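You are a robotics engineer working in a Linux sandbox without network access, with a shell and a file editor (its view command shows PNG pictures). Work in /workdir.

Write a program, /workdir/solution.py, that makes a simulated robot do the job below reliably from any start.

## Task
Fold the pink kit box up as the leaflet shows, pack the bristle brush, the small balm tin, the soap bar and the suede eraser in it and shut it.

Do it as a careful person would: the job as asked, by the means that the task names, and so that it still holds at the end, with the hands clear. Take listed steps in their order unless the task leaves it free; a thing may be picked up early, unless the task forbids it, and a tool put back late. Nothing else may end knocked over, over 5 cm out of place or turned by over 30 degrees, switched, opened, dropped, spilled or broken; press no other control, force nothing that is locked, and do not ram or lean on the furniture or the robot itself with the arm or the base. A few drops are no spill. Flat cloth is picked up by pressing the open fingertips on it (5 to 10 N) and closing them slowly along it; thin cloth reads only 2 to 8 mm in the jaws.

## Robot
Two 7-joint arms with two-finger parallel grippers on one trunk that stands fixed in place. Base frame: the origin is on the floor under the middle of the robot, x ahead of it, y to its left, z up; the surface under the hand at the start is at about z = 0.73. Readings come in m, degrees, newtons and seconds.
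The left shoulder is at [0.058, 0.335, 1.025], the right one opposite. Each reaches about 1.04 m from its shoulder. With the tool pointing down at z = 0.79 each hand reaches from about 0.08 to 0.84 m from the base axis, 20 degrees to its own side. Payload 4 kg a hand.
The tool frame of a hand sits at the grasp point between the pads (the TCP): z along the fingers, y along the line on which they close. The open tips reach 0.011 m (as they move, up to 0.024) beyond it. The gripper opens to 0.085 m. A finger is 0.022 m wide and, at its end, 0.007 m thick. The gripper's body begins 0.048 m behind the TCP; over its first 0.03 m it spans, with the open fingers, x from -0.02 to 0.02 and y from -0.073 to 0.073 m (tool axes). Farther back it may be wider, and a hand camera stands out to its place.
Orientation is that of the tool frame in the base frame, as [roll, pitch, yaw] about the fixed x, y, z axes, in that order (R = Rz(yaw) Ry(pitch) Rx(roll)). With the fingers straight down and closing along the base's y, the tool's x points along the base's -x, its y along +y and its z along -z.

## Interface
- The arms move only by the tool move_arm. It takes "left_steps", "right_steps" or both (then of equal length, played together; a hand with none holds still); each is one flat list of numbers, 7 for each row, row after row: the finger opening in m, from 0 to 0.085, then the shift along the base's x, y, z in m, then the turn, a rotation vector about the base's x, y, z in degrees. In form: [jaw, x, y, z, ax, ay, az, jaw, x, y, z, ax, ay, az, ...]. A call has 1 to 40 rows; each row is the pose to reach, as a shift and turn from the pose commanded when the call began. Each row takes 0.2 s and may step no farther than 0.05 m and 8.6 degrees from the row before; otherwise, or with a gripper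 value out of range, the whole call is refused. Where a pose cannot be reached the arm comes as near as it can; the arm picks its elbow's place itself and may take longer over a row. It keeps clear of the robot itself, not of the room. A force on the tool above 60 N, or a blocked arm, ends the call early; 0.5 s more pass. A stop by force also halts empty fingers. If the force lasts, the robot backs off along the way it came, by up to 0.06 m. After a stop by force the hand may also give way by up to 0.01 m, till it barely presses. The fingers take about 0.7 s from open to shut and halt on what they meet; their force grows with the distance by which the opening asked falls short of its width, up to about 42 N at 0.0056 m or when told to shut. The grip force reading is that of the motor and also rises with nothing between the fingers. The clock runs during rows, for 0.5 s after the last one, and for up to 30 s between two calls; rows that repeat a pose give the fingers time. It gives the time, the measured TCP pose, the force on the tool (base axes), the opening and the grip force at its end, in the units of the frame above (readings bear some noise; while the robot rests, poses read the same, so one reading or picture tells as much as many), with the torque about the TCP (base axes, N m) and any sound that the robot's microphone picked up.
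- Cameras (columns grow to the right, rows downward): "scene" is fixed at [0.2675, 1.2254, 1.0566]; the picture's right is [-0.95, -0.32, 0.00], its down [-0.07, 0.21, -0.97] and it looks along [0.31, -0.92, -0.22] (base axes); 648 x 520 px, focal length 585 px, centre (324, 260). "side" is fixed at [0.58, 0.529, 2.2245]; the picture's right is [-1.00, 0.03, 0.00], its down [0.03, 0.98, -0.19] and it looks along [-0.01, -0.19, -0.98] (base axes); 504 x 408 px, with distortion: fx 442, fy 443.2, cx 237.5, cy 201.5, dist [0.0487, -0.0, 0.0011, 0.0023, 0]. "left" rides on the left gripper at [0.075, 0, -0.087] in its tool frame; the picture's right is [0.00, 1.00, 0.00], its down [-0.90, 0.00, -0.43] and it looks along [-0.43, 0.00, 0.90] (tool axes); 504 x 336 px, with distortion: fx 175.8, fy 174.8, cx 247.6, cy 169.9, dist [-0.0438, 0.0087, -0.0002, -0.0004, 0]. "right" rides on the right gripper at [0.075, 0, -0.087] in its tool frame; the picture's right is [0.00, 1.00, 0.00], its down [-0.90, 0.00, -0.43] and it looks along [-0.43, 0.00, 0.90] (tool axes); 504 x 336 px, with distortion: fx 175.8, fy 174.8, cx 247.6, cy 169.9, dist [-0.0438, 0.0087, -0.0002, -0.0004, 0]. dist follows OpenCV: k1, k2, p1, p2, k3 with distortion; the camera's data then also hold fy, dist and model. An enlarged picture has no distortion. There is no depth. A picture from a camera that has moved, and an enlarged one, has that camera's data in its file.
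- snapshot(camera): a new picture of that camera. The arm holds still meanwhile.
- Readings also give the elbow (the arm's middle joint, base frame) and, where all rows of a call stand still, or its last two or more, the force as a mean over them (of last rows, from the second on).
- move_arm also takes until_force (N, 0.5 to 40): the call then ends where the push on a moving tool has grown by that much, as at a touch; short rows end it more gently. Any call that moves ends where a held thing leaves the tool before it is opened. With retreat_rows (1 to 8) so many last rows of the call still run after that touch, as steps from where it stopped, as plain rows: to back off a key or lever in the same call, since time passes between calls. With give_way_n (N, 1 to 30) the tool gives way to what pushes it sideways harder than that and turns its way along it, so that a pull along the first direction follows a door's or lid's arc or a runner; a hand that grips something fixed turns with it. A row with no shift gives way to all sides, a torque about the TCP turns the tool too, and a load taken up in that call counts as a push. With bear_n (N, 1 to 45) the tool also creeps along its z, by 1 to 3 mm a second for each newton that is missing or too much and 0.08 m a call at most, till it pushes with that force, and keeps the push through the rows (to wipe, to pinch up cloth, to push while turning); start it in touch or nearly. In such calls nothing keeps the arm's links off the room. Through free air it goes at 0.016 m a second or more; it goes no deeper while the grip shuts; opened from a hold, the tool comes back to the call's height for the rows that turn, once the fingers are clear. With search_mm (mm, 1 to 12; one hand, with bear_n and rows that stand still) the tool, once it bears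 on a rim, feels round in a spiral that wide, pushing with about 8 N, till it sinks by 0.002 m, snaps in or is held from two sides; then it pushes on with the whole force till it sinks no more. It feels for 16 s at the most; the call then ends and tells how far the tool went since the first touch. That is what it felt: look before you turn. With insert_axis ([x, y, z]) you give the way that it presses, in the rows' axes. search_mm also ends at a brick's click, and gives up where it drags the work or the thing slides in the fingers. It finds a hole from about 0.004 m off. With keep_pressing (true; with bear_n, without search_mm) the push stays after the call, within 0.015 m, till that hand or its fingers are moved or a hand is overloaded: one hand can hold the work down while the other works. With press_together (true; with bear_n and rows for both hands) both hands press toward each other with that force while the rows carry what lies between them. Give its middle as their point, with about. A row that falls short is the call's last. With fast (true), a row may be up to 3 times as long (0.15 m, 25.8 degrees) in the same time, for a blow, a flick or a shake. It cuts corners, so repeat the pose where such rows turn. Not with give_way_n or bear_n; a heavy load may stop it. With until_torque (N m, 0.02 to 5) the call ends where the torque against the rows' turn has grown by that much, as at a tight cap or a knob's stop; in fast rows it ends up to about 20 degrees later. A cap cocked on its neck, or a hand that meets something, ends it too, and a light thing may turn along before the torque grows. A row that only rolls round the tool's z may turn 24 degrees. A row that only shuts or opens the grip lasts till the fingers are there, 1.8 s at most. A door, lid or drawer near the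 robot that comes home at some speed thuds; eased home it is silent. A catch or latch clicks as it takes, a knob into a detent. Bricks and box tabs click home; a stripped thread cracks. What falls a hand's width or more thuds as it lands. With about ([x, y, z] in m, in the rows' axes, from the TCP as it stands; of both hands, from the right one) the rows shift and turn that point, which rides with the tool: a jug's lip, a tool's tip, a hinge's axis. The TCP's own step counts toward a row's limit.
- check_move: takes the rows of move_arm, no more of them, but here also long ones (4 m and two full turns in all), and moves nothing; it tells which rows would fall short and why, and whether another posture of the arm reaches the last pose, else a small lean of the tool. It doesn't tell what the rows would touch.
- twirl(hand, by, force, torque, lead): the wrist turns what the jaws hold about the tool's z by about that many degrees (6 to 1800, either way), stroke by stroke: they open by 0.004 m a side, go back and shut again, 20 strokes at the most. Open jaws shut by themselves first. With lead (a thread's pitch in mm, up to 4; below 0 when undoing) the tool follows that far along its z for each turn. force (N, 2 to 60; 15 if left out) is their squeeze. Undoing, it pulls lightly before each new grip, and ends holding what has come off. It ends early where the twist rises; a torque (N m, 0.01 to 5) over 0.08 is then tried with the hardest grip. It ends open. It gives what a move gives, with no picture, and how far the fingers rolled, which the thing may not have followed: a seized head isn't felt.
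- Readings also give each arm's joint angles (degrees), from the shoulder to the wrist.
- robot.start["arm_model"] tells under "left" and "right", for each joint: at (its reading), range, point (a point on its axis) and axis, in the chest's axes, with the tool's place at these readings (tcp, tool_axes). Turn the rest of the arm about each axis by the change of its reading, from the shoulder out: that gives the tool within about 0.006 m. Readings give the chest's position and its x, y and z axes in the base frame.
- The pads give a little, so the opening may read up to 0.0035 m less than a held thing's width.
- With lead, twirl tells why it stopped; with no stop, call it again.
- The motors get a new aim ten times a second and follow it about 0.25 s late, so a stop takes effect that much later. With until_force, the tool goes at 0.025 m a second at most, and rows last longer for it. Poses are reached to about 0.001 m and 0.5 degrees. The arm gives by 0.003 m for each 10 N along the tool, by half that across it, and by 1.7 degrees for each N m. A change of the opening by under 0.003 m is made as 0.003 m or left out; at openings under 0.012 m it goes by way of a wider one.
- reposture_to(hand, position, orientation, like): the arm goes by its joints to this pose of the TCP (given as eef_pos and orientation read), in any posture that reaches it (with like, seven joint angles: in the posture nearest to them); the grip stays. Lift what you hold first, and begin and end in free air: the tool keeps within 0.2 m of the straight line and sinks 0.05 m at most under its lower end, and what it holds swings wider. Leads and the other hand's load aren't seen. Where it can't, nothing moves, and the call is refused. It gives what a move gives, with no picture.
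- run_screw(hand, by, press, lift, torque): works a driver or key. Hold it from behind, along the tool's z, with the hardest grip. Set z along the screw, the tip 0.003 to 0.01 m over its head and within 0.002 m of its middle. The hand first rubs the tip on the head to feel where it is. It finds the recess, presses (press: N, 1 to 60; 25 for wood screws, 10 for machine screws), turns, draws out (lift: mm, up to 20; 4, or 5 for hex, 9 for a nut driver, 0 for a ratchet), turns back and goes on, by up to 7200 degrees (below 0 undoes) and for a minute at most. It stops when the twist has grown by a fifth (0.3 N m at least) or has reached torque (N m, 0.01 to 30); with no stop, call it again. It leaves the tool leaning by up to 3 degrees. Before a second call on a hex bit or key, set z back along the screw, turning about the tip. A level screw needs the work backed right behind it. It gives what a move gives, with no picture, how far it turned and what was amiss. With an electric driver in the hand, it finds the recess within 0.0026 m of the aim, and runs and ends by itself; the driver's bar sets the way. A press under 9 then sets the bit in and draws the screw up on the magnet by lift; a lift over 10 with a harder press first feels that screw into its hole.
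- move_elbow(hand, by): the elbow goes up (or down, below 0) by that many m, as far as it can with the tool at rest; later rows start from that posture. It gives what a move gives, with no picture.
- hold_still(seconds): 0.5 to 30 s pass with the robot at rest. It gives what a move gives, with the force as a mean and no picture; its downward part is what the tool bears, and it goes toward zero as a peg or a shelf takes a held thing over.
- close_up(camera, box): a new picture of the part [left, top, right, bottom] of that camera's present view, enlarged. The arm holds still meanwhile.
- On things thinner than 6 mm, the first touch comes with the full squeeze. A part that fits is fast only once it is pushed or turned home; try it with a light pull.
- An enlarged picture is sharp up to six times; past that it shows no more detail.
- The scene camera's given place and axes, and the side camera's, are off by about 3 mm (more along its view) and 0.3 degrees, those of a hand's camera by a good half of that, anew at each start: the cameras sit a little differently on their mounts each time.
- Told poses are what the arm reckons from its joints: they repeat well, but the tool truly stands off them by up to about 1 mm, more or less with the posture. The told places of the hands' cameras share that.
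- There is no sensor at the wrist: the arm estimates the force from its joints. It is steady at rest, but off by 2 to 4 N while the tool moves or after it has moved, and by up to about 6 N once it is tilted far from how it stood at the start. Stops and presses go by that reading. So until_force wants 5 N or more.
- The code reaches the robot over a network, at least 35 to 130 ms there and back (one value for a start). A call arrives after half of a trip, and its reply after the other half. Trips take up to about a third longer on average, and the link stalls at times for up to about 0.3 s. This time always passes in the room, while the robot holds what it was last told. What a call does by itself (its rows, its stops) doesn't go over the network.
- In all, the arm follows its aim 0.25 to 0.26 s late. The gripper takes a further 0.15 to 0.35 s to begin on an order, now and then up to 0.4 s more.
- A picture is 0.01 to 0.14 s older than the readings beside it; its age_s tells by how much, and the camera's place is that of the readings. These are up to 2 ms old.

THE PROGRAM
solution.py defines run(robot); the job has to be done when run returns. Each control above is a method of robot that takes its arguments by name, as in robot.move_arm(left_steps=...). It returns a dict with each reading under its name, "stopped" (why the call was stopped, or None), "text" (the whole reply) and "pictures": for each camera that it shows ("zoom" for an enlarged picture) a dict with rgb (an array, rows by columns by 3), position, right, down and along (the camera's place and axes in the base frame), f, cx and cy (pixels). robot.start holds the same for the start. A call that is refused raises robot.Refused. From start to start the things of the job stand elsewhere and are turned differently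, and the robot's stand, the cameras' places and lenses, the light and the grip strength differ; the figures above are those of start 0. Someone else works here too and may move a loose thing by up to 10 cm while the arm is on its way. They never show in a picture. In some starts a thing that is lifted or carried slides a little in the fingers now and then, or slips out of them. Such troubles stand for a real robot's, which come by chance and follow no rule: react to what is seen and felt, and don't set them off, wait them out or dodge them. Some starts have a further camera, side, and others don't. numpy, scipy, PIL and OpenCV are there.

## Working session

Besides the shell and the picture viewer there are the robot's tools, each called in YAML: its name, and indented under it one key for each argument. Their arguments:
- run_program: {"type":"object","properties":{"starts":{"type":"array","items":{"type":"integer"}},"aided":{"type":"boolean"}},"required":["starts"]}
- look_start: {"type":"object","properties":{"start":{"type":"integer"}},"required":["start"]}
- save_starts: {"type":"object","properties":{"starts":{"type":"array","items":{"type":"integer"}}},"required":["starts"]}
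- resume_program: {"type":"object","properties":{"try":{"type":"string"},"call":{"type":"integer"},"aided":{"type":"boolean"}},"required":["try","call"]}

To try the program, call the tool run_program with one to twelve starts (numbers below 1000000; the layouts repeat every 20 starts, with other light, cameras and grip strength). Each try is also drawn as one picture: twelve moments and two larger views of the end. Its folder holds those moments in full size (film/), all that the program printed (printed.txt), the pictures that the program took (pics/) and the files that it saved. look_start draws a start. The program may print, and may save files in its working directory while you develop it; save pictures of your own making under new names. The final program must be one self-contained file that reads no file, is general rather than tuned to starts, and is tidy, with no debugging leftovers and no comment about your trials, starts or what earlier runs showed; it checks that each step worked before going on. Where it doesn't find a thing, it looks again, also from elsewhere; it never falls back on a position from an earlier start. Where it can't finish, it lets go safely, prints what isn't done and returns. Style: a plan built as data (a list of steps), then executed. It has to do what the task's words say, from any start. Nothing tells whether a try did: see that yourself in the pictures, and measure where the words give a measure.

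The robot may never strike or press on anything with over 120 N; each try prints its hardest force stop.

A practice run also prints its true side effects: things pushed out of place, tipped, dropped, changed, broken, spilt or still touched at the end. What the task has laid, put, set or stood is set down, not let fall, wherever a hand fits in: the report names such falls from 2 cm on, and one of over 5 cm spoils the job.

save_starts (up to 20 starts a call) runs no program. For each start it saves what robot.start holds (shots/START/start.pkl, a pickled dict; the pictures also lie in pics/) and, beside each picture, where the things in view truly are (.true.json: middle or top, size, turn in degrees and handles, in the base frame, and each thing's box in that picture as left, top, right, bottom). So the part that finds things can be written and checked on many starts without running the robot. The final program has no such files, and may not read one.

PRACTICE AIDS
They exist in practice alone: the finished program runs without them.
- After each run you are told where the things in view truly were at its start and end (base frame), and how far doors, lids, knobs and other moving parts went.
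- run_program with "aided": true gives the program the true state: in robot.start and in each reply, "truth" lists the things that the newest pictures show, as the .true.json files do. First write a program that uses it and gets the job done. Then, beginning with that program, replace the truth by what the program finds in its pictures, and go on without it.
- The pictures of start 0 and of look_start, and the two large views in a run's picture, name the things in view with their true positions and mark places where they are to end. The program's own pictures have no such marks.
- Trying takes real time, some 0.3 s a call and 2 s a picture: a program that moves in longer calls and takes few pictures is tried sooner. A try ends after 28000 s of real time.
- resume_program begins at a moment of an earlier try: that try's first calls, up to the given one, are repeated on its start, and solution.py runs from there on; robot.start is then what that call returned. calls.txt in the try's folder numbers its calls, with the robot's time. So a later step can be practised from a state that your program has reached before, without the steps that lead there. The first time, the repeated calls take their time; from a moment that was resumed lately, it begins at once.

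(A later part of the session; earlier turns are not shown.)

```bash
cd /workdir && wc -l src/*.py && cat src/b_job.py
```

```text
  150 src/a_rig.py
  258 src/ab_sight.py
  619 src/b_job.py
  280 src/b_job_045.py
  267 src/b_job_old.py
   79 src/dev.py
 1653 total


# ---------------------------------------------------------------- the work

def raised(q, by):
    return q + vec(0, 0, by, 0, 0, 0, 0)


def at_height(q, z):
    return np.r_[q[:2], TABLE + z, q[3:]]


def opened(q, jaw):
    return np.r_[q[:6], jaw]


def toward(degrees):
    return vec(cos(degrees), sin(degrees))


def metres(*points):
    return np.array(points) / 1000


class Job:
    """The robot at the box. Points are in the box's axes: x toward the lid, y to the left, z up from the table."""

    def __init__(self, robot):
        self.arms, self.sight = Arms(robot), Sight()
        self.box, self.table, self.views = None, {}, []
        self.attempt, self.load = 0, None

    # ---- moving

    def move(self, paths, **options):
        """Run {hand: [pose, ...]}. Tells whether a touch that was asked for ended it."""
        stopped = self.arms.move(paths, carrying=bool(self.load), **options)
        if stopped and ("until_force" not in options or "left the tool" in stopped):
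            raise Failed(stopped)
        return bool(stopped)

    def go(self, hand, path, **options):
        return self.move({hand: path}, **options)

    def travel(self, goals, height=0.12):
        """Up, across and down to {hand: pose}."""
        over = lambda q: at_height(q, max(height, q[2] - TABLE))
        self.move({hand: [over(self.arms.aim[hand]), over(goal), goal] for hand, goal in goals.items()
                   if not np.allclose(self.arms.aim[hand], goal, atol=1e-4)})

    def press(self, hand, q, force, sideways=(0, 0), done=bool):
        """Press down at q till the hand bears with about that force and pushes sideways as asked, or till done()."""
        free, goal = self.arms.force(hand), raised(q, -force / 3000)
        for _ in range(4):
            self.go(hand, [goal], step=0.008)
            miss = -vec(*sideways, -force) - (self.arms.force(hand) - free)
            if force == 47: show(self, 'pressing', hand)  #dev
            if done() or abs(miss[2]) < min(0.12 * force, 4) and np.linalg.norm(miss[:2]) < 4:
                break
            goal = goal - np.r_[np.clip(miss / (1600, 1600, 2300), -0.009, 0.009), 0, 0, 0, 0]
            goal[2] = max(goal[2], q[2] - 0.033)

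    def holder(self, x, y, heading, lean):
        """The pose of shut fingers that hold the flat card down."""
        return self.box.pose((x, y, CARD + 0.011 * sin(np.hypot(*lean))), heading, lean)

    def side_holder(self, hand, x, y):
        """The pose in which the other hand holds the card, leaning away from this hand's side."""
        s = SIGN[hand]
        return self.holder(x, -y * s, -90 * s, (0, -25 * s))

    def let_go(self, hand, by=0.01):
        q = np.r_[self.arms.measured(hand)[:3], self.arms.aim[hand][3:]]
        self.go(hand, [q, raised(q, by)], step=0.015)

    def back_off(self):
        """Set down what is carried, let go of the card and lift both hands."""
        arms, load, self.load = self.arms, self.load, None
        for hand in HANDS:
            q = opened(arms.measured(hand), arms.aim[hand][6])
            if arms.holds(hand):
                if hand == load:
                    arms.move({hand: [at_height(q, 0.02)]}, step=0.005, until_force=6)
                    q = arms.aim[hand]
                q = opened(q, min(0.085, arms.width(hand) + (0.012 if hand == load else 0.05)))
            arms.move({hand: [q, q, q, at_height(q, max(0.2, q[2] - TABLE))]}, step=0.02)

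    # ---- looking

    def view(self, hand, table=None):
        return View(hand, self.arms.call("snapshot", camera=hand)["pictures"][hand], table)

    def view_from_sides(self, box):
        self.travel({hand: box.pose((0.05, 0.09 * s, 0.212), 90 * s, (0, 15 * s)) for hand, s in SIGN.items()}, 0.235)
        self.arms.take_bearings()
        self.views = [self.view(hand) for hand in HANDS]
        self.table = {view.hand: view.table for view in self.views}
        return self.views

    def find_blank(self):
        """Find the flat blank from the front, then calibrate both cameras on it from the sides as well."""
        headings = {hand: 180 * np.sign(self.arms.aim[hand][3]) for hand in HANDS}

        def view_from_front(box):
            self.travel({hand: box.pose((0, 0.085 * s, 0.2), headings[hand]) for hand, s in SIGN.items()}, 0.22)
            return [self.view(hand) for hand in HANDS]

        for place in ((0.48, 0.12, 0), (0.48, -0.12, 0), (0.38, 0.25, 0), (0.58, 0, 0)):
            views = view_from_front(Box(place))
            box = self.sight.search(views, Box(place))
            if self.sight.matches(views, box):
                break
        else:
            raise Failed("the flat box is nowhere to be seen")
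        if abs(box.place[2]) > 25:
            raise Failed("the box lies turned too far for the arms to fold it")
        views = view_from_front(box)
        self.travel({hand: box.pose((0.05, 0.17 * s, 0.212), headings[hand]) for hand, s in SIGN.items()})
        self.travel({hand: box.pose((0.05, 0.17 * s, 0.212), 90 * s) for hand, s in SIGN.items()})
        self.box = self.sight.calibrate(views + self.view_from_sides(box), box)

    def look(self, expected):
        """Bring the box's place and the folds that were worked on up to date."""
        for _ in range(3):
            views = self.view_from_sides(self.box)
            box = self.sight.track(views, self.box, expected)
            if not self.sight.matches(views, box):
                box = self.sight.track(views, self.sight.search(views, self.box), expected)
            if self.sight.matches(views, box):
                shift, self.box = np.linalg.norm(box.place[:2] - self.box.place[:2]), box
                if shift < 0.03:
                    return
        raise Failed("the box can't be made out")

    # ---- folding

    def catch_edge(self, hand, hinge, out, length, heading, hold, force, lean=(0, 0)):
        """Push a finger against a flat panel's edge, toward its crease, so that friction can drag the edge up.

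        The panel reaches `length` from `hinge` in the direction `out`, and the other hand holds the card at `hold`.
        Returns the fingertip's pose by distance from the crease and height, and how far the arm gave.
        """
        box, arms = self.box, self.arms
        ahead, shift = box.axes[:2, :2] @ toward(out), vec(0, 0)

        def tip(r, z):
            return box.pose((*(hinge + (r + shift[0]) * toward(out)), z + shift[1]), heading,
                            1.5 * toward(out) + lean, spot=(-0.011 * cos(heading - out), 0, 0))

        outside = length + 0.008
        self.travel({hand: tip(outside, 0.02), OTHER[hand]: raised(hold, 0.008)})
        self.press(OTHER[hand], hold, 14 + force, force / 3 * ahead)
        self.go(hand, [tip(outside, 0.005), tip(outside, -0.002), tip(outside, -0.002)])
        shift[1] = arms.measured(hand)[2] - within_reach(hand, tip(outside, 0))[2]
        if shift[1] > 0.005:
            raise Failed("the finger did not get down to the table")
        r = length - force / 2100
        self.go(hand, [tip(outside, -0.001), tip(r, -0.001)], step=0.005)
        for _ in range(3):
            push = arms.force(hand)[:2] @ ahead
            if push > force - 2:
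                break
            r -= min(0.009, (force - push) / 1400)
            self.go(hand, [tip(r, -0.001)], step=0.005)
        lag = (arms.measured(hand) - arms.aim[hand])[:2] @ ahead
        show(self, f'edge lag={lag*1000:.1f} shift={(r + lag - length)*1000:.1f},{shift[1]*1000:.1f}', 'both')  #dev
        if abs(r + lag - length) < 0.008:
            shift[0] = r + lag - length
        return tip, lag

    def lift_edge(self, hand, hinge, out, length, heading, hold, angle, lean=(0, 0)):
        """Prise a short panel up to this angle, so that it stays off the table. Returns what catch_edge does."""
        tip, lag = self.catch_edge(hand, hinge, out, length, heading, hold, 28, lean)
        self.go(hand, [tip((length - lag) * cos(a), (length - 0.008) * sin(a)) for a in np.linspace(0, angle, 7)[1:]])
        self.go(hand, [tip(length + 0.008, (length - 0.012) * sin(angle))], step=0.012)
        show(self, 'flip', hand)  #dev
        return tip, lag

    def flip(self, hand, hinge, out, length, hold, depth):
        """Raise a flat panel and crease it to `depth` degrees, since card springs back by almost half."""
        tip, lag = self.lift_edge(hand, hinge, out, length, out, hold, 38)
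        outside, r = length + 0.008, length - 0.0085
        self.go(hand, [tip(outside, 0.005), tip(outside, 0), tip(outside, 0), tip(length, 0), tip(length - lag / 2, 0)])
        up = [tip((length - lag * share) * cos(a), r * sin(a))
              for a, share in ((12, 0.5), (24, 0.4), (36, 0.25), (50, 0.1), (65, 0))]
        over = [tip(r * cos(a) + CARD / 2 * sin(a), r * sin(a) + CARD / 2 * (1 - cos(a)))
                for a in [*np.arange(80, depth - 4, 14), depth, depth]]
        self.go(hand, up + over)
        show(self, 'over', hand)  #dev
        self.go(hand, over[-3::-1] + [tip(0.035, 0.04)])

    def raise_side(self, hand):
        self.flip(hand, vec(0, SIGN[hand] * HALF_Y), 90 * SIGN[hand], WALL, self.side_holder(hand, 0, 0.03), 141)
        self.let_go(OTHER[hand])

    def fold_ears(self, hand):
        """Sweep each ear round its crease on the leaning side wall, then nudge that wall up again."""
        s, box, hold = SIGN[hand], self.box, self.side_holder(hand, 0, 0.03)

        def tip(end, a, r=0.045):
            wall = HALF_Y + np.interp(a, (0, 60, 120), (0.0073, 0.0052, 0.0073))
            return box.pose((end * (0.0735 + r * cos(a) + 0.011 * sin(a)), s * (wall - r * sin(a) + 0.014 * cos(a)),
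                             0.027 + 0.012 * max(0, sin(a))), 90 * s)

        self.travel({OTHER[hand]: raised(hold, 0.008), hand: box.pose((-0.115, s * 0.14, 0.08), 90 * s)})
        self.press(OTHER[hand], hold, 18)
        for end, ear in ((-1, "front ear"), (1, "back ear")):
            if box.angle[f"{hand} {ear}"] > 82:
                continue
            self.travel({hand: tip(end, -35)}, 0.09)
            sweep = [tip(end, a) for a in np.linspace(-15, 183, 12)]
            self.go(hand, sweep + sweep[-1:])
            show(self, 'ear', hand)  #dev
            self.go(hand, sweep[-2:3:-1] + [tip(end, 45)])
            show(self, 'back', hand)  #dev
            self.go(hand, [tip(end, a) for a in (60, 80, 100, 110, 100, 90, 80, 70, 55)] + [raised(tip(end, 55), 0.05)])
            show(self, 'rest')  #dev
        beside = lambda y: box.pose((0, s * y, 0.028), 90 * s, spot=(-0.011, 0, 0))
        self.travel({hand: beside(0.14)}, 0.09)
        self.go(hand, [beside(0.0935), beside(0.0935), beside(0.125)], step=0.015)
        self.let_go(OTHER[hand])

    def lift_front(self):
        """Prise up the front's far edge and push the whole front up against the ears once, to crease it."""
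        hold = self.holder(0.015, -0.01, 0, (12, 18))
        tip, _ = self.lift_edge("right", vec(-0.1285, -0.01), 180, 0.051, 0, hold, 48, (0, -12))
        for points, step in (([(-190, 5), (-190, 0), (-190, 0), (-176, 0), (-172, 10), (-162, 28), (-145, 48)], 0.015),
                             ([(-122, 65), (-101, 76), (-84, 80), (-67, 80)], 0.015),
                             ([(-100, 84), (-160, 100)], 0.025)):
            self.go("right", [tip(-0.1285 - x, z) for x, z in metres(*points)], step=step)
            show(self, 'front', 'right')  #dev
        self.let_go("left")

    def stand_sides(self):
        """Set the right side upright; the open left hand then keeps both up by pressing on the back ears."""
        box = self.box
        around = lambda y, z, jaw: box.pose((-0.035, y, z), 180, jaw=jaw)
        on_ears = lambda y, z: box.pose((0.075, y, z), 0, jaw=0.085)
        self.travel({"right": around(-0.104, 0.07, 0.05), "left": on_ears(0.014, 0.075)}, 0.13)
        self.go("right", [around(*q) for q in metres((-104, 8, 50), (-98, 7, 28), (-93.5, 6, 14), (-91.5, 5, 6))],
                step=0.02)
        self.go("left", [on_ears(*q) for q in metres((14, 58), (7, 50), (0, 44), (0, 28))], step=0.008)
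        show(self, 'ears', 'left')  #dev
        self.go("right", [around(-HALF_Y, z, 0.025) for z in (0.006, 0.07)] + [box.pose((-0.08, -0.13, 0.13), 180)])
        show(self, 'off', 'left')  #dev
        if self.arms.measured("left")[2] < on_ears(0, 0.03)[2]:
            raise Failed("the left fingers slipped off the back ears")

    def astride(self, *spans, times=1, tilt=0):
        """The right hand's poses at the front wall, each given by its near and far fingertip's x and height in mm."""
        return [self.box.pose((near, -0.035, z + 0.0035), 90, (-tilt, -18), far - near, (0, (near - far) / 2, 0))
                for near, far, z in metres(*spans) for _ in range(times)]

    def bend_front(self):
        """Get the right fingers astride the upright front wall, with the inner wall bent down under the far one."""
        def pushing(angles, shift=(0, 0)):
            x, z = (48.5, 7, 36) @ toward(180 - np.cumsum(angles)).T + (-79.5, 1.5) + shift
            return x - 48, x, z

        rest = vec(*[self.box.angle[name] for name in ("front wall", "wall top", "inner wall")])
        if rest[1] + rest[2] < 50:
            upright = vec(90, rest[1] + 7, rest[2] + 8)
            bends = [*np.linspace(rest, upright, 5), *np.linspace(upright, (90, 15, 96), 6)[1:]]
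            path = self.astride(pushing(rest, (-28, -10)), *map(pushing, bends))
        else:  # the inner wall is creased already and would land on the ears: the near finger goes first
            path = (self.astride((-122, -37, 26), (-100, -15, 33), (-77, 8, 40), tilt=25)
                    + self.astride((-77, -35, 44), times=4, tilt=25))
        self.travel({"right": path[0]}, 0.13)
        self.go("right", path[1:], step=0.012)
        show(self, 'below', 'both')  #dev
        self.go("right", self.astride((-76, -41, 42), times=3), step=0.012)
        show(self, 'upright', 'both')  #dev

    def lock_front(self):
        """Roll the front wall over the ears, squeeze it flat and press its tabs into their slots."""
        box, arms = self.box, self.arms
        on_top = lambda z: box.pose((-0.076, 0.052, z), 0, (0, 18))
        work = lambda *spans, times: self.go("right", self.astride(*spans, times=times), step=0.012)
        self.stand_sides()
        self.bend_front()
        work((-76, -41, 36), (-77, -47, 29), (-77, -55, 23), (-78, -62, 20), (-78, -65, 19), (-78, -65, 19), times=2)
        show(self, f'roll w={arms.width("right")*1000:.1f}', 'both')  #dev
        self.let_go("left", 0.04)
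        work((-75, -72, 20), times=4)
        show(self, f'squeeze w={arms.width("right")*1000:.1f}', 'right')  #dev
        if not 0.005 < arms.width("right") < 0.022:
            raise Failed("the front wall did not fold flat round the ears")
< truncated lines 296-347 >
..., 25))], step=0.03)
        self.let_go("right")

    def lay_lid(self, hand, hold):
        """Press the lid back onto the table with this hand, along the arc of the spot where it is to be held."""
        box, rest = self.box, self.box.angle["back wall"]
        r = box.local(*hold[:2])[0] - HALF_X
        arc = [hold + np.r_[box.axes @ (r * cos(a) - r, 0, r * sin(a) + 0.008), 0, 0, 0, 0]
               for a in np.linspace(rest + 8, 0, 6)]
        self.travel({hand: arc[0]}, 0.16)
        self.go(hand, arc[1:], step=0.015)
        show(self, 'laid', hand)  #dev

    def fold_wing(self, hand):
        """Crease the lid's wing, and push the back ear well in so that the wing will pass it."""
        s, box = SIGN[hand], self.box
        hold = self.side_holder(hand, 0.2, 0.035)
        self.lay_lid(OTHER[hand], hold)
        self.flip(hand, vec(0.21, s * 0.087), 90 * s, 0.041, hold, 98)
        sweep = [box.pose((0.0735 + 0.044 * cos(a) + 0.011 * sin(a), s * (HALF_Y - 0.044 * sin(a) + 0.0125 * cos(a)),
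                           0.028), 90 * s) for a in np.linspace(50, 178, 9)]
        self.travel({hand: sweep[0]}, 0.09)
        self.go(hand, sweep + sweep[-1:])
        self.go(hand, sweep[-2:1:-1] + [raised(sweep[1], 0.05)])
        self.let_go(OTHER[hand])

    def fold_flap(self):
        hold = self.holder(0.16, -0.01, -90, (-10, -25))
        self.lay_lid("right", hold)
        self.flip("left", vec(0.27, 0), 0, 0.0405, hold, 186)
        self.let_go("right")

    def behind_lid(self, wall, lid=0, reach=0.124):
        """The pose of the shut left hand that holds the back wall and the lid at these angles."""
        if lid == 0:
            x = HALF_X + np.interp(wall, (20, 50), (0.191, 0.194)) * cos(wall) + CARD / 2 * sin(wall)
            z = 0.194 * sin(wall) - 0.02
        else:
            x, z = HALF_X - reach * sin(lid) + CARD / 2 * cos(lid), 0.05 + reach * cos(lid) + CARD / 2 * sin(lid)
        return self.box.pose((x, 0, z), 0, spot=(-0.011, 0, 0))

    def raise_back(self):
        """Lift the lid by its flap, get behind it and push the back wall upright, to crease it."""
        box, hold = self.box, self.holder(-0.025, -0.01, -90, (-10, -25))

        def flap(a, jaw, up=0.015):
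            return box.pose((HALF_X + 0.194 * cos(a) - up * sin(a), 0, CARD / 2 + 0.194 * sin(a) + up * cos(a)),
                            -90, (-a, 0), jaw)

        rest = box.angle["back wall"]
        self.travel({"left": flap(rest, 0.03, 0.055), "right": raised(hold, 0.008)}, 0.1)
        self.press("right", hold, 20)
        self.go("left", [flap(rest, 0.03), flap(rest, 0), flap(rest, 0)])
        show(self, f'pinch w={self.arms.width("left")}', 'both')  #dev
        self.go("left", [flap(a, 0) for a in np.linspace(rest, 48, 7)[1:]])
        self.go("left", [flap(a, 0) for a in (40, 32, 24, 18)] + [flap(18, 0.03)] * 2 + [flap(18, 0.03, 0.06)])
        show(self, 'released', 'both')  #dev
        self.travel({"left": self.behind_lid(8) + np.r_[box.axes[:, 0] * 0.014, 0, 0, 0, 0]}, 0.14)
        self.go("left", [self.behind_lid(a) for a in (8, 15, 22, 30, 40, 50, 60, 70, 80, 90)]
                + [self.behind_lid(90, a) for a in (8, 16)], step=0.025)
        show(self, 'over', 'left')  #dev
        self.go("left", [self.behind_lid(90, 8)] + [self.behind_lid(a) for a in (85, 70, 55, 40, 30)])
        self.let_go("right")

    # ---- packing

    def unpacked(self):
        """The goods that the last look did not show in their places in the box."""
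        def in_place(name):
            seen = [self.sight.find(view, name, self.box.point(0, 0, CARD), 0.1) for view in self.views]
            seen = [self.box.local(*place[:2]) for place in seen if place is not None]
            log(name, [((p - GOODS[name].spot) * 1000).round() for p in seen])  #dev
            return any(np.all(abs(place - GOODS[name].spot) < 0.012) for place in seen)

        return [name for name in GOODS if not in_place(name)]

    def packer(self, y):
        """Travel goals that keep one hand away, and the hand that packs a good which lies at this y."""
        hand = "left" if max(self.box.place[1], y) > 0.23 else "right"
        if hand == "left":
            return hand, {"right": self.box.pose((0.05, -0.6, 0.25), -90)}
        return hand, {"left": self.box.pose((0.05, 0.25, 0.25), 90)}

    def level(self, place):
        """The height of the highest thing that a good at this place may stand on."""
        return CARD if np.all(abs(self.box.local(*place[:2])) < (HALF_X, HALF_Y)) else BOARD

    def seek(self, name):
        """Look for a good beside the box and in it, from one place after another."""
        for x, y, heading in ((0.03, -0.25, -90), (-0.02, -0.04, -90), (0.03, -0.35, -90), (0.02, -0.29, -30),
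                              (-0.06, -0.2, -120), (0, 0.12, -90), (0, 0.28, -90)):
            q = self.box.pose((x, y, 0.15), heading)
            hand, away = self.packer(q[1])
            self.travel({hand: q, **away}, 0.16)
            place = self.sight.find(self.view(hand, self.table[hand]), name, np.r_[q[:2], TABLE + BOARD], 0.22)
            record(self, 'seek', name, place)  #dev
            if place is not None:
                return place
        raise Failed(f"the {name} is nowhere to be seen")

    def hover(self, name, place, jaw):
        """Bring an open hand over a good, and follow the good till it is seen to lie right under the hand."""
        good = GOODS[name]
        hand, away = self.packer(place[1])
        for _ in range(4):
            heading = (place[2] + 180) % 180 - 180 if good.size[0] > good.size[1] else -40 * (self.attempt % 3)
            floor = np.r_[place[:2], TABLE + self.level(place)]
            for back, height in ((0, 0.065), (0.075, 0.1)):  # a highlight may hide its colour from one place
                self.travel({hand: pose(floor + (*(-back * toward(heading)), height), heading, jaw=jaw), **away}, 0.09)
                seen = self.sight.find(self.view(hand, self.table[hand]), name, floor, 0.14)
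                record(self, 'hover', name, seen)  #dev
                if seen is not None:
                    break
            else:
                break
            shift, place = np.linalg.norm(seen[:2] - place[:2]), seen
            if shift < 0.008:
                q = pose(np.r_[place[:2], floor[2] + 0.065], heading, jaw=jaw)
                self.go(hand, [q])
                return hand, q
        raise Failed(f"the {name} is no longer where it was seen")

    def pack_one(self, name):
        box, arms, good = self.box, self.arms, GOODS[name]
        width = good.size[1]
        grip, jaw = width - 0.005, width + (0.024, 0.012, 0.008)[self.attempt % 3]
        hand, q = self.hover(name, self.seek(name), jaw)
        tips_at = lambda q, z, jaw: at_height(q, z + tip_reach(jaw))
        self.go(hand, [tips_at(q, -0.003, jaw)], step=0.005, until_force=6)
        floor = arms.measured(hand)[2] - TABLE - tip_reach(jaw)
        show(self, f'touch {floor*1000:.1f}', hand)  #dev
        if floor > BOARD + 0.005:
            raise Failed(f"a finger met something at the {name}")
        q = tips_at(q, floor + 0.003, width)
        self.go(hand, [q] + [opened(q, grip)] * 3)
        show(self, f'grip {name} w={arms.width(hand)*1000:.1f} g={arms.state[hand+"_grip_force"]}', hand)  #dev
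        if not arms.holds(hand) or abs(arms.width(hand) - width) > 0.005:
            raise Failed(f"the {name} is not in the fingers")
        self.load = hand
        over = lambda x, y, z: opened(box.pose((x, y, z), good.heading, jaw=width), grip)
        lifted = lambda z: tips_at(opened(q, grip), z, width)
        if box.local(*q[:2])[1] < -0.17:
            path = [lifted(0.046), over(good.spot[0], -0.17, 0.046), over(good.spot[0], -0.15, 0.07)]
        else:
            path = [lifted(0.07)]
        self.go(hand, path + [over(*good.spot, 0.07)], step=0.03)
        self.go(hand, [over(*good.spot, 0.002)], step=0.005, until_force=6)
        show(self, 'down', hand)  #dev
        self.load, q = None, opened(arms.aim[hand], width + 0.009)
        self.go(hand, [q, q, q, at_height(q, 0.11)])

    def pack(self):
        """Pack each good that is not in its place yet, with a second try for one that got away."""
        for name in self.unpacked():
            for _ in range(2):
                try:
                    self.pack_one(name)
                    break
                except Failed as reason:
                    print(f"packing the {name}: {reason}")
                    self.back_off()

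    # ---- shutting

    def straddle(self, hand, lid, depth, lift=0.0):
        """One fingertip lies on the lid, the other beside its wing, `depth` inside the wing's upright place."""
        s, jaw, slope = SIGN[hand], 0.066, 90 - lid
        ahead = np.interp(lid, (41, 62), (0.08, 0.094))
        x, z = HALF_X - ahead, 0.05 + (ahead * sin(slope) + CARD / 2) / cos(slope)
        return self.box.pose((x + 0.011, s * (0.0885 - depth), z - jaw * sin(35) + lift), 0, (0, 35 * s), jaw,
                             (0, -s * jaw / 2, 0))

    def shoehorn(self, x, z):
        lean = (-23, -np.clip(100 * (self.box.place[1] - 0.13), 0, 14))
        return self.box.pose((x, -0.04, z), 180, lean, spot=(-0.011, 0, 0))

    def hold_front(self):
        """Lay the right fingers on the front wall: they hold the tray and lead the lid's flap in like a shoehorn."""
        self.travel({"right": self.shoehorn(-0.095, 0.067)})
        self.go("right", [self.shoehorn(-0.059, 0.067)], step=0.02)
        self.press("right", self.shoehorn(-0.059, 0.061), 15)
        show(self, 'guide', 'right')  #dev

    def lower_lid(self):
        """Swing the lid over; both hands then squeeze its wings in and lower them between the sides."""
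        box = self.box
        self.hold_front()
        self.travel({"left": self.behind_lid(28) + vec(0.008, 0, 0, 0, 0, 0, 0)}, 0.22)
        self.go("left", [self.behind_lid(a) for a in (32, 40, 50, 60, 70, 80, 90)]
                + [self.behind_lid(90, a) for a in (10, 20, 30, 38, 44, 41)], step=0.025)
        show(self, 'up', 'both')  #dev
        self.let_go("right")
        self.go("right", [box.pose((-0.1, -0.16, 0.1), 90, (-10, -25)), self.straddle("right", 41, -0.075, 0.01),
                          self.straddle("right", 41, -0.035, 0.006), self.straddle("right", 41, -0.035)])
        self.go("left", [raised(self.arms.aim["left"], 0.02), self.straddle("left", 41, -0.035, 0.04),
                         self.straddle("left", 41, -0.035)])
        for stage in ((41, 0), (41, 0.006), (48, 0.006), (54, 0.006), (54, -0.015), (54, -0.015, 0.04)):
            self.move({hand: [self.straddle(hand, *stage)] for hand in HANDS}, step=0.01)
            show(self, f'straddle {stage}', 'both')  #dev

    def shut_lid(self):
        """Push the lid down, its flap sliding along the right fingers into the box, and press it home."""
        on_lid = lambda a: self.behind_lid(90, a, 0.095)
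        self.hold_front()
        self.travel({"left": on_lid(55)}, 0.16)
        for a in (64, 69, 74, 79):
            if self.go("left", [on_lid(a)], step=0.015, until_force=15):
                break
            show(self, f'lid {a}', 'both')  #dev
        self.go("right", [self.shoehorn(-0.085, 0.07), self.box.pose((-0.11, -0.1, 0.1), 180, (-5, -15))])
        for a in (84, 88, 92, 95):
            if self.go("left", [on_lid(a)], step=0.015, until_force=15):
                break
        show(self, f'lid {a}', 'left')  #dev
        self.let_go("left", 0.1)


# ---------------------------------------------------------------- the plan

# folds: {panel: (least, usual, most)}, the angles at which the card has to rest afterwards
Step = namedtuple("Step", "what action arguments folds packs", defaults=((), {}, False))
LEANING, SQUARE, EAR, WING = (48, 70, 100), (80, 89, 100), (80, 90, 112), (33, 46, 75)

PLAN = [
    *[Step(f"raise the {hand} side", Job.raise_side, (hand,), {f"{hand} side": LEANING}) for hand in HANDS[::-1]],
    *[Step(f"fold the {hand} ears in", Job.fold_ears, (hand,),
           {f"{hand} front ear": EAR, f"{hand} back ear": EAR, f"{hand} side": LEANING}) for hand in HANDS[::-1]],
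    Step("lift the front wall", Job.lift_front, (), {"front wall": (20, 35, 95), "inner wall": (-5, 22, 70)}),
    Step("roll the front wall over the ears and lock it", Job.lock_front, (),
         {"front wall": SQUARE, "wall top": (65, 90, 115), "inner wall": (65, 90, 115),
          "left side": SQUARE, "right side": SQUARE}),
    Step("draw the tray within reach", Job.draw_near),
    Step("raise the back wall", Job.stand_back, (), {"back wall": (20, 35, 60), "lid": (-20, 10, 40)}),
    *[Step(f"fold the lid's {hand} wing", Job.fold_wing, (hand,),
           {f"{hand} wing": WING, f"{hand} back ear": EAR, "back wall": (-5, 12, 60), "lid": (-20, 0, 40)}) for hand in HANDS[::-1]],
    Step("fold the lid's flap", Job.fold_flap, (), {"flap": (78, 91, 115), "back wall": (-5, 12, 60), "lid": (-20, 0, 40)}),
    Step("raise the back wall", Job.raise_back, (), {"back wall": (26, 35, 60)}),
    Step("pack the brush, the tin, the soap and the eraser", Job.pack, packs=True),
    Step("lower the lid with its wings inside", Job.lower_lid, (),
         {"back wall": (72, 85, 100), "lid": (50, 64, 100), "left wing": (60, 87, 120), "right wing": (60, 87, 120)}),
    Step("shut the lid with its flap tucked in", Job.shut_lid, (),
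         {"back wall": (84, 90, 100), "lid": (86, 92, 105), "flap": (65, 91, 125)}),
]
ATTEMPTS = 4


def carry_out(job, step):
    """Do a step and look at the outcome; do it again till the outcome is right."""
    for job.attempt in range(ATTEMPTS):
        try:
            step.action(job, *step.arguments)
        except Failed as reason:
            print(f"{step.what}: {reason}")
            job.back_off()
        job.look({name: usual for name, (_, usual, _) in step.folds.items()})
        record(job, step.action.__name__, *step.arguments)  #dev
        amiss = [f"the {name} stands at {job.box.angle[name]:.0f} degrees"
                 for name, (least, _, most) in step.folds.items() if not least <= job.box.angle[name] <= most]
        if step.packs:
            amiss += [f"the {name} is not in its place" for name in job.unpacked()]
        if not amiss:
            return
        print(f"{step.what}: {', '.join(amiss)}")
    raise Failed(", ".join(amiss))


def run(robot):
    job, left = Job(robot), list(PLAN)
    try:
        left = begin(job, left)  #dev
        if job.box is None:  #dev
          job.find_blank()
        record(job, 'flat'); keep(job, left)  #dev
        while left:
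            carry_out(job, left[0])
            left.pop(0)
            if keep(job, left): return  #dev
        print("The box is folded, packed and shut.")
    except (Failed, robot.Refused) as reason:
        job.back_off()
        print(f"Stopped: {reason}. Not done: {'; '.join(step.what for step in left)}.")
```

```bash
cd /workdir && diff v/b_job_before_order.py src/b_job.py; cat mk.py; cat src/dev.py
```

```text
48c48,49
<         self.move({hand: [over(self.arms.aim[hand]), over(goal), goal] for hand, goal in goals.items()})
---
>         self.move({hand: [over(self.arms.aim[hand]), over(goal), goal] for hand, goal in goals.items()
>                    if not np.allclose(self.arms.aim[hand], goal, atol=1e-4)})
136,137c137,138
<     def lift_edge(self, hand, hinge, out, length, heading, hold, angle, lean=(0, 0)):
<         """Prise a flat panel off the table: push its edge toward the crease and drag it up by friction.
---
>     def catch_edge(self, hand, hinge, out, length, heading, hold, force, lean=(0, 0)):
>         """Push a finger against a flat panel's edge, toward its crease, so that friction can drag the edge up.
142c143
<         box, arms, force = self.box, self.arms, 28
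---
>         box, arms = self.box, self.arms
151c152
<         self.press(OTHER[hand], hold, 42, 9 * ahead)
---
>         self.press(OTHER[hand], hold, 14 + force, force / 3 * ahead)
153c154
<         shift[1] = arms.measured(hand)[2] - tip(length, 0)[2]
---
>         shift[1] = arms.measured(hand)[2] - within_reach(hand, tip(outside, 0))[2]
167a169,173
>         return tip, lag
> 
>     def lift_edge(self, hand, hinge, out, length, heading, hold, angle, lean=(0, 0)):
>         """Prise a short panel up to this angle, so that it stays off the table. Returns what catch_edge does."""
>         tip, lag = self.catch_edge(hand, hinge, out, length, heading, hold, 28, lean)
169c175
<         self.go(hand, [tip(outside, (length - 0.012) * sin(angle))], step=0.012)
---
>         self.go(hand, [tip(length + 0.008, (length - 0.012) * sin(angle))], step=0.012)
296,297c302,311
<         self.let_go("left", 0.06)
<         self.go("right", self.astride((-105, -20, 30), times=3) + self.astride((-105, -20, 90)))
---
>         self.go("right", self.astride((-86, -61, 22), (-105, -30, 30), times=3) + self.astride((-105, -30, 90))
>                 + [box.pose((-0.075, -0.16, 0.12), 90, (0, -18))])
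>         self.let_go("left")
>         if locked():
>             home = box.pose((-0.075, 0, 0.053), 0)
>             self.go("left", [raised(home, 0.012)])
>             show(self, 'before home', 'left')  #dev
>             self.press("left", home, 36)
>             show(self, 'home', 'left')  #dev
>             self.let_go("left")
308a323,351
>     def stand_back(self):
>         """Lift the lid by its far edge, get behind it and push the back wall upright against the ears."""
>         length, hold = 0.234, self.holder(-0.025, -0.01, -90, (-10, -25))
>         tip, lag = self.catch_edge("left", vec(HALF_X, 0), 0, length, 0, hold, 20)
> 
>         def behind(wall, lid, squeeze, under):
>             x, z = WALL * toward(wall) + (length - WALL) * toward(wall + lid)
>             x -= squeeze * lag + 0.001 * under * min(0, 1 / np.tan(np.radians(wall + lid)))
>             return tip(x, z - under / 1000)
> 
>         for group in ([(0, 3, 1, 2), (0, 8, 1, 3), (0, 15, 1, 4), (0, 25, 0.8, 5)], [(0, 33, 0.6, 7), (0, 40, 0.5, 12)],
>                       [(3, 42, 0.3, 25)], [(12, 42, 0, 35)], [(25, 40, 0, 45)], [(45, 35, 0, 50)], [(70, 25, 0, 50)],
>                       [(90, 18, 0, 50)], [(90, 28, 0, 50)], [(90, 36, 0, 50)]):
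>             self.go("left", [behind(*q) for q in group], step=0.015)
>             self.arms.call("snapshot", camera="scene")  #dev
>             show(self, f'lift {group[-1]}', 'left')  #dev
>         self.go("left", [behind(*q) for q in ((90, 18, 0, 50), (70, 15, 0, 45), (45, 15, 0, 35), (30, 12, -1, 25))], step=0.03)
>         self.let_go("right")
> 
>     def lay_lid(self, hand, hold):
>         """Press the lid back onto the table with this hand, along the arc of the spot where it is to be held."""
>         box, rest = self.box, self.box.angle["back wall"]
>         r = box.local(*hold[:2])[0] - HALF_X
>         arc = [hold + np.r_[box.axes @ (r * cos(a) - r, 0, r * sin(a) + 0.008), 0, 0, 0, 0]
>                for a in np.linspace(rest + 8, 0, 6)]
>         self.travel({hand: arc[0]}, 0.16)
>         self.go(hand, arc[1:], step=0.015)
>         show(self, 'laid', hand)  #dev
> 
312c355,357
<         self.flip(hand, vec(0.21, s * 0.087), 90 * s, 0.041, self.side_holder(hand, 0.2, 0.035), 98)
---
>         hold = self.side_holder(hand, 0.2, 0.035)
>         self.lay_lid(OTHER[hand], hold)
>         self.flip(hand, vec(0.21, s * 0.087), 90 * s, 0.041, hold, 98)
321c366,368
<         self.flip("left", vec(0.27, 0), 0, 0.0405, self.holder(0.16, -0.01, -90, (-10, -25)), 186)
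---
>         hold = self.holder(0.16, -0.01, -90, (-10, -25))
>         self.lay_lid("right", hold)
>         self.flip("left", vec(0.27, 0), 0, 0.0405, hold, 186)
524,526c571,574
<     *[Step(f"fold the lid's {hand} wing", Job.fold_wing, (hand,), {f"{hand} wing": WING, f"{hand} back ear": EAR})
<       for hand in HANDS[::-1]],
<     Step("fold the lid's flap", Job.fold_flap, (), {"flap": (78, 91, 115)}),
---
>     Step("raise the back wall", Job.stand_back, (), {"back wall": (20, 35, 60), "lid": (-20, 10, 40)}),
>     *[Step(f"fold the lid's {hand} wing", Job.fold_wing, (hand,),
>            {f"{hand} wing": WING, f"{hand} back ear": EAR, "back wall": (-5, 12, 60), "lid": (-20, 0, 40)}) for hand in HANDS[::-1]],
>     Step("fold the lid's flap", Job.fold_flap, (), {"flap": (78, 91, 115), "back wall": (-5, 12, 60), "lid": (-20, 0, 40)}),
#!/usr/bin/env python3
"""mk.py final | mk.py LAST [run dirs with kept.pkl] [extra.py]"""
import sys,re,pickle,base64,py_compile
src=''.join(open('src/'+f).read() for f in ('a_rig.py','ab_sight.py','b_job.py'))
if sys.argv[1]=='final':
    src=''.join(l for l in src.splitlines(True) if not l.rstrip().endswith('#dev'))
    src=src.replace('          job.find_blank()','        job.find_blank()')
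else:
    K={}
    for d in sys.argv[2:]:
        if not d.endswith('.py'): K.update(pickle.load(open(d+'/kept.pkl','rb')))
    src+=open('src/dev.py').read()+f"LAST={sys.argv[1]}\nSTATES={base64.b64encode(pickle.dumps(K))!r}\n"
    for d in sys.argv[2:]:
        if d.endswith('.py'): src+=open(d).read()
open('solution.py','w').write(src); py_compile.compile('solution.py',doraise=True)

# ---------------------------------------------------------------- development helpers
import time, pickle, base64, builtins
np.set_printoptions(precision=1, suppress=True, linewidth=200)
SHORT={'left side':'sL','right side':'sR','left front ear':'feL','right front ear':'feR','left back ear':'beL','right back ear':'beR','front wall':'fw','wall top':'top','inner wall':'in','back wall':'bw','lid':'lid','left wing':'wL','right wing':'wR','flap':'flap'}
TRUTH={}
LOG=open('log.txt','w')
def log(*a): builtins.print(*a,file=LOG,flush=True)
def print(*a): builtins.print(*a); log('   PRINT',*a)
_call=Arms.call
NCALL=[0]; PICS={}
def note(r):
    if r.get('truth'): TRUTH['fresh']=set()
    for t in r.get('truth') or []:
        n=t['name'].replace('pink kit box ','').replace('lid wing','wing').replace('lid flap','flap'); n=SHORT.get(n,n); TRUTH[n]=t; TRUTH['fresh'].add(n)
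def call(self,name,**a):
    r=_call(self,name,**a); old=TRUTH.get('fresh',set()); note(r); NCALL[0]+=1
    if name=='snapshot':
        PICS[a['camera']]=r['pictures'][a['camera']]
        if TRUTH: TRUTH['fresh']|=old
    if r.get('stopped') and 'as much as was asked' not in r['stopped']: log('   STOP',NCALL[0],r['stopped'].replace('stopped in ','')[:90])
    for l in r['text'].split('\n'):
        if name=='move_arm' and l.strip() and not re.match(r'time|left_|right_|chest|left joints|right joints|stopped in|truth',l): log('   NOTE',NCALL[0],l.replace('approached as far as the arm can','')[:160])
    return r
Arms.call=call
def show(job,tag,hand=None,quiet=False):
    a=job.arms; o=f"[{NCALL[0]}] {tag}: "
    if TRUTH and not quiet:
        b=TRUTH['pink kit box']; hide=('feL','feR','sL','sR','fw','in') if TRUTH.get('fw',{}).get('now',0)>85 and TRUTH.get('wR',{}).get('now',0)>20 else [k for k in ('feL','feR','beL','beR') if 83<TRUTH.get(k,{}).get('now',0)<94]
        o+=' '.join(f"{k}{'' if k in TRUTH['fresh'] else '?'}={TRUTH[k]['now']:.0f}" for k in SHORT.values() if k in TRUTH and abs(TRUTH[k]['now'])>1.4 and k not in hide)
        o+=f" box {b['centre'][0]*1000:.0f},{b['centre'][1]*1000:.0f},{b['yaw']+90:.0f}"+(f" tilt {b['tilt']}" if b['tilt'] else '')
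    for h in ([hand] if hand in HANDS else HANDS if hand else []):
        o+=f" |{h[0]} z{(a.measured(h)[2]-TABLE-tip_reach(a.width(h)))*1000:.0f} e"+','.join(f"{v:.0f}" for v in (a.measured(h)-a.aim[h])[:3]*1000)+' F'+','.join(f"{v:.0f}" for v in a.force(h))
    if tag in ('guide',): o+=' J '+' '.join(h[0]+','.join(f"{a.state[h+'_joint angles'][k]:.0f}" for k in (2,4,5,6)) for h in HANDS)
    log(o)
def true_place():
    b=TRUTH['pink kit box']; F=TRUTH['fresh']; P=[(0,0)]; Q=[b['centre'][:2]]
    flat=lambda *ks: all(k in TRUTH and abs(TRUTH[k]['now'])<2.5 for k in ks)
    for k,p,ok in (('sL',(0,.0915),1),('sR',(0,-.0915),1),('fw',(-.0765,0),1),('bw',(.0765,0),1),('lid',(.126,0),flat('bw')),('flap',(.27,0),flat('bw','lid'))):
        if ok and k in F: P.append(p); Q.append(TRUTH[k]['pivot'][:2])
    for k in ('lid','flap'):
        if k in F and 'bw' in F and 'lid' in F and not flat('bw'):
            w,l=TRUTH['bw']['now'],TRUTH['lid']['now']
            P.append((.0765+.0495*cos(w)+(.144*cos(w+l) if k=='flap' else 0),0)); Q.append(TRUTH[k]['pivot'][:2])
    P,Q=np.array(P),np.array(Q); p,q=P-P.mean(0),Q-Q.mean(0)
    S=(p*p).sum(); y0=b['yaw']+90
    yaw=np.degrees(np.arctan2((p[:,0]*q[:,1]-p[:,1]*q[:,0]).sum(),(p*q).sum())) if S>0.004 else y0
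    w=S/(np.degrees(.0003)**2); yaw=(yaw*w+y0/.09)/(w+1/.09)
    return np.r_[Q.mean(0)-turn((0,0,1),yaw)[:2,:2]@P.mean(0),yaw]
NREC=[0]; LASTANG={}
def record(job,tag,*more):
    NREC[0]+=1; b=job.box; aided='pink kit box' in TRUTH
    pickle.dump(dict(pics=dict(PICS),truth=dict(TRUTH),place=true_place() if aided else b.place,est=(b.place,b.angle),mounts=job.sight.mounts,table=job.table,more=more),open(f'rec_{NREC[0]:02d}_{tag}.pkl','wb')); PICS.clear()
    if tag in ('seek','hover'):
        n,p=more; o='none' if p is None else f'{p*(1000,1000,1)} {np.round(job.sight.last[0])}'
        if p is not None and n in TRUTH: o+=f" err {(p[:2]-TRUTH[n]['centre'][:2])*1000} {(p[2]-TRUTH[n]['yaw']+90)%180-90:.0f}"
        return log(f'[{NCALL[0]}] {tag} {n}',o)
    o=f"[{NCALL[0]}] == {tag} {' '.join(more)} t={job.arms.state['time']:.0f} {b.place*(1000,1000,1)} m{job.sight.share[0]:.2f} "
    o+=' '.join(f"{SHORT[k]}={v:.0f}"+(f"/{TRUTH[SHORT[k]]['now']:.0f}" if SHORT[k] in TRUTH else '') for k,v in b.angle.items() if v!=LASTANG.get(k,0)); LASTANG.update(b.angle)
    if aided: o+=f" err {(b.place-true_place())*(1000,1000,1)}"
    log(o)
KEPT={}
def keep(job,left):
    KEPT[(round(job.arms.state['time'],1),round(job.arms.state['left_eef_pos'][1],2))]=dict(call=NCALL[0],left=len(left),place=job.box.place,angle=job.box.angle,mounts=job.sight.mounts,table=job.table,aim=dict(job.arms.aim))
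    pickle.dump(KEPT,open('kept.pkl','wb'))
    return len(PLAN)-len(left)>=LAST
_init=Arms.__init__
def init(self,robot):
    robot.start.setdefault('arm_model',{'left':{'axis':[[0,0,-1]]*7},'right':{'axis':[[0,0,1]]*7}}); note(robot.start); _init(self,robot)
Arms.__init__=init
def begin(job,left):
    st=job.arms.state
    if st['time']<0.1: return left
    K=pickle.loads(base64.b64decode(STATES))
    k=K[min(K,key=lambda k:abs(k[0]-st['time'])+50*abs(k[1]-st['left_eef_pos'][1]))]
    job.box=Box(k['place'],k['angle']); job.sight.mounts=k['mounts']; job.table=k['table']; LASTANG.update(k['angle'])
    exact=min(abs(k_[0]-st['time']) for k_ in K if K[k_] is k)<0.5; left=left[len(left)-k['left']:]
    job.arms.aim=k['aim'] if exact else {h:np.r_[job.arms.measured(h,k['aim'][h][3])[:6],k['aim'][h][6]] for h in HANDS}
    job.look({} if exact else {n:u for n,(_,u,_) in left[0].folds.items()}); return left
```

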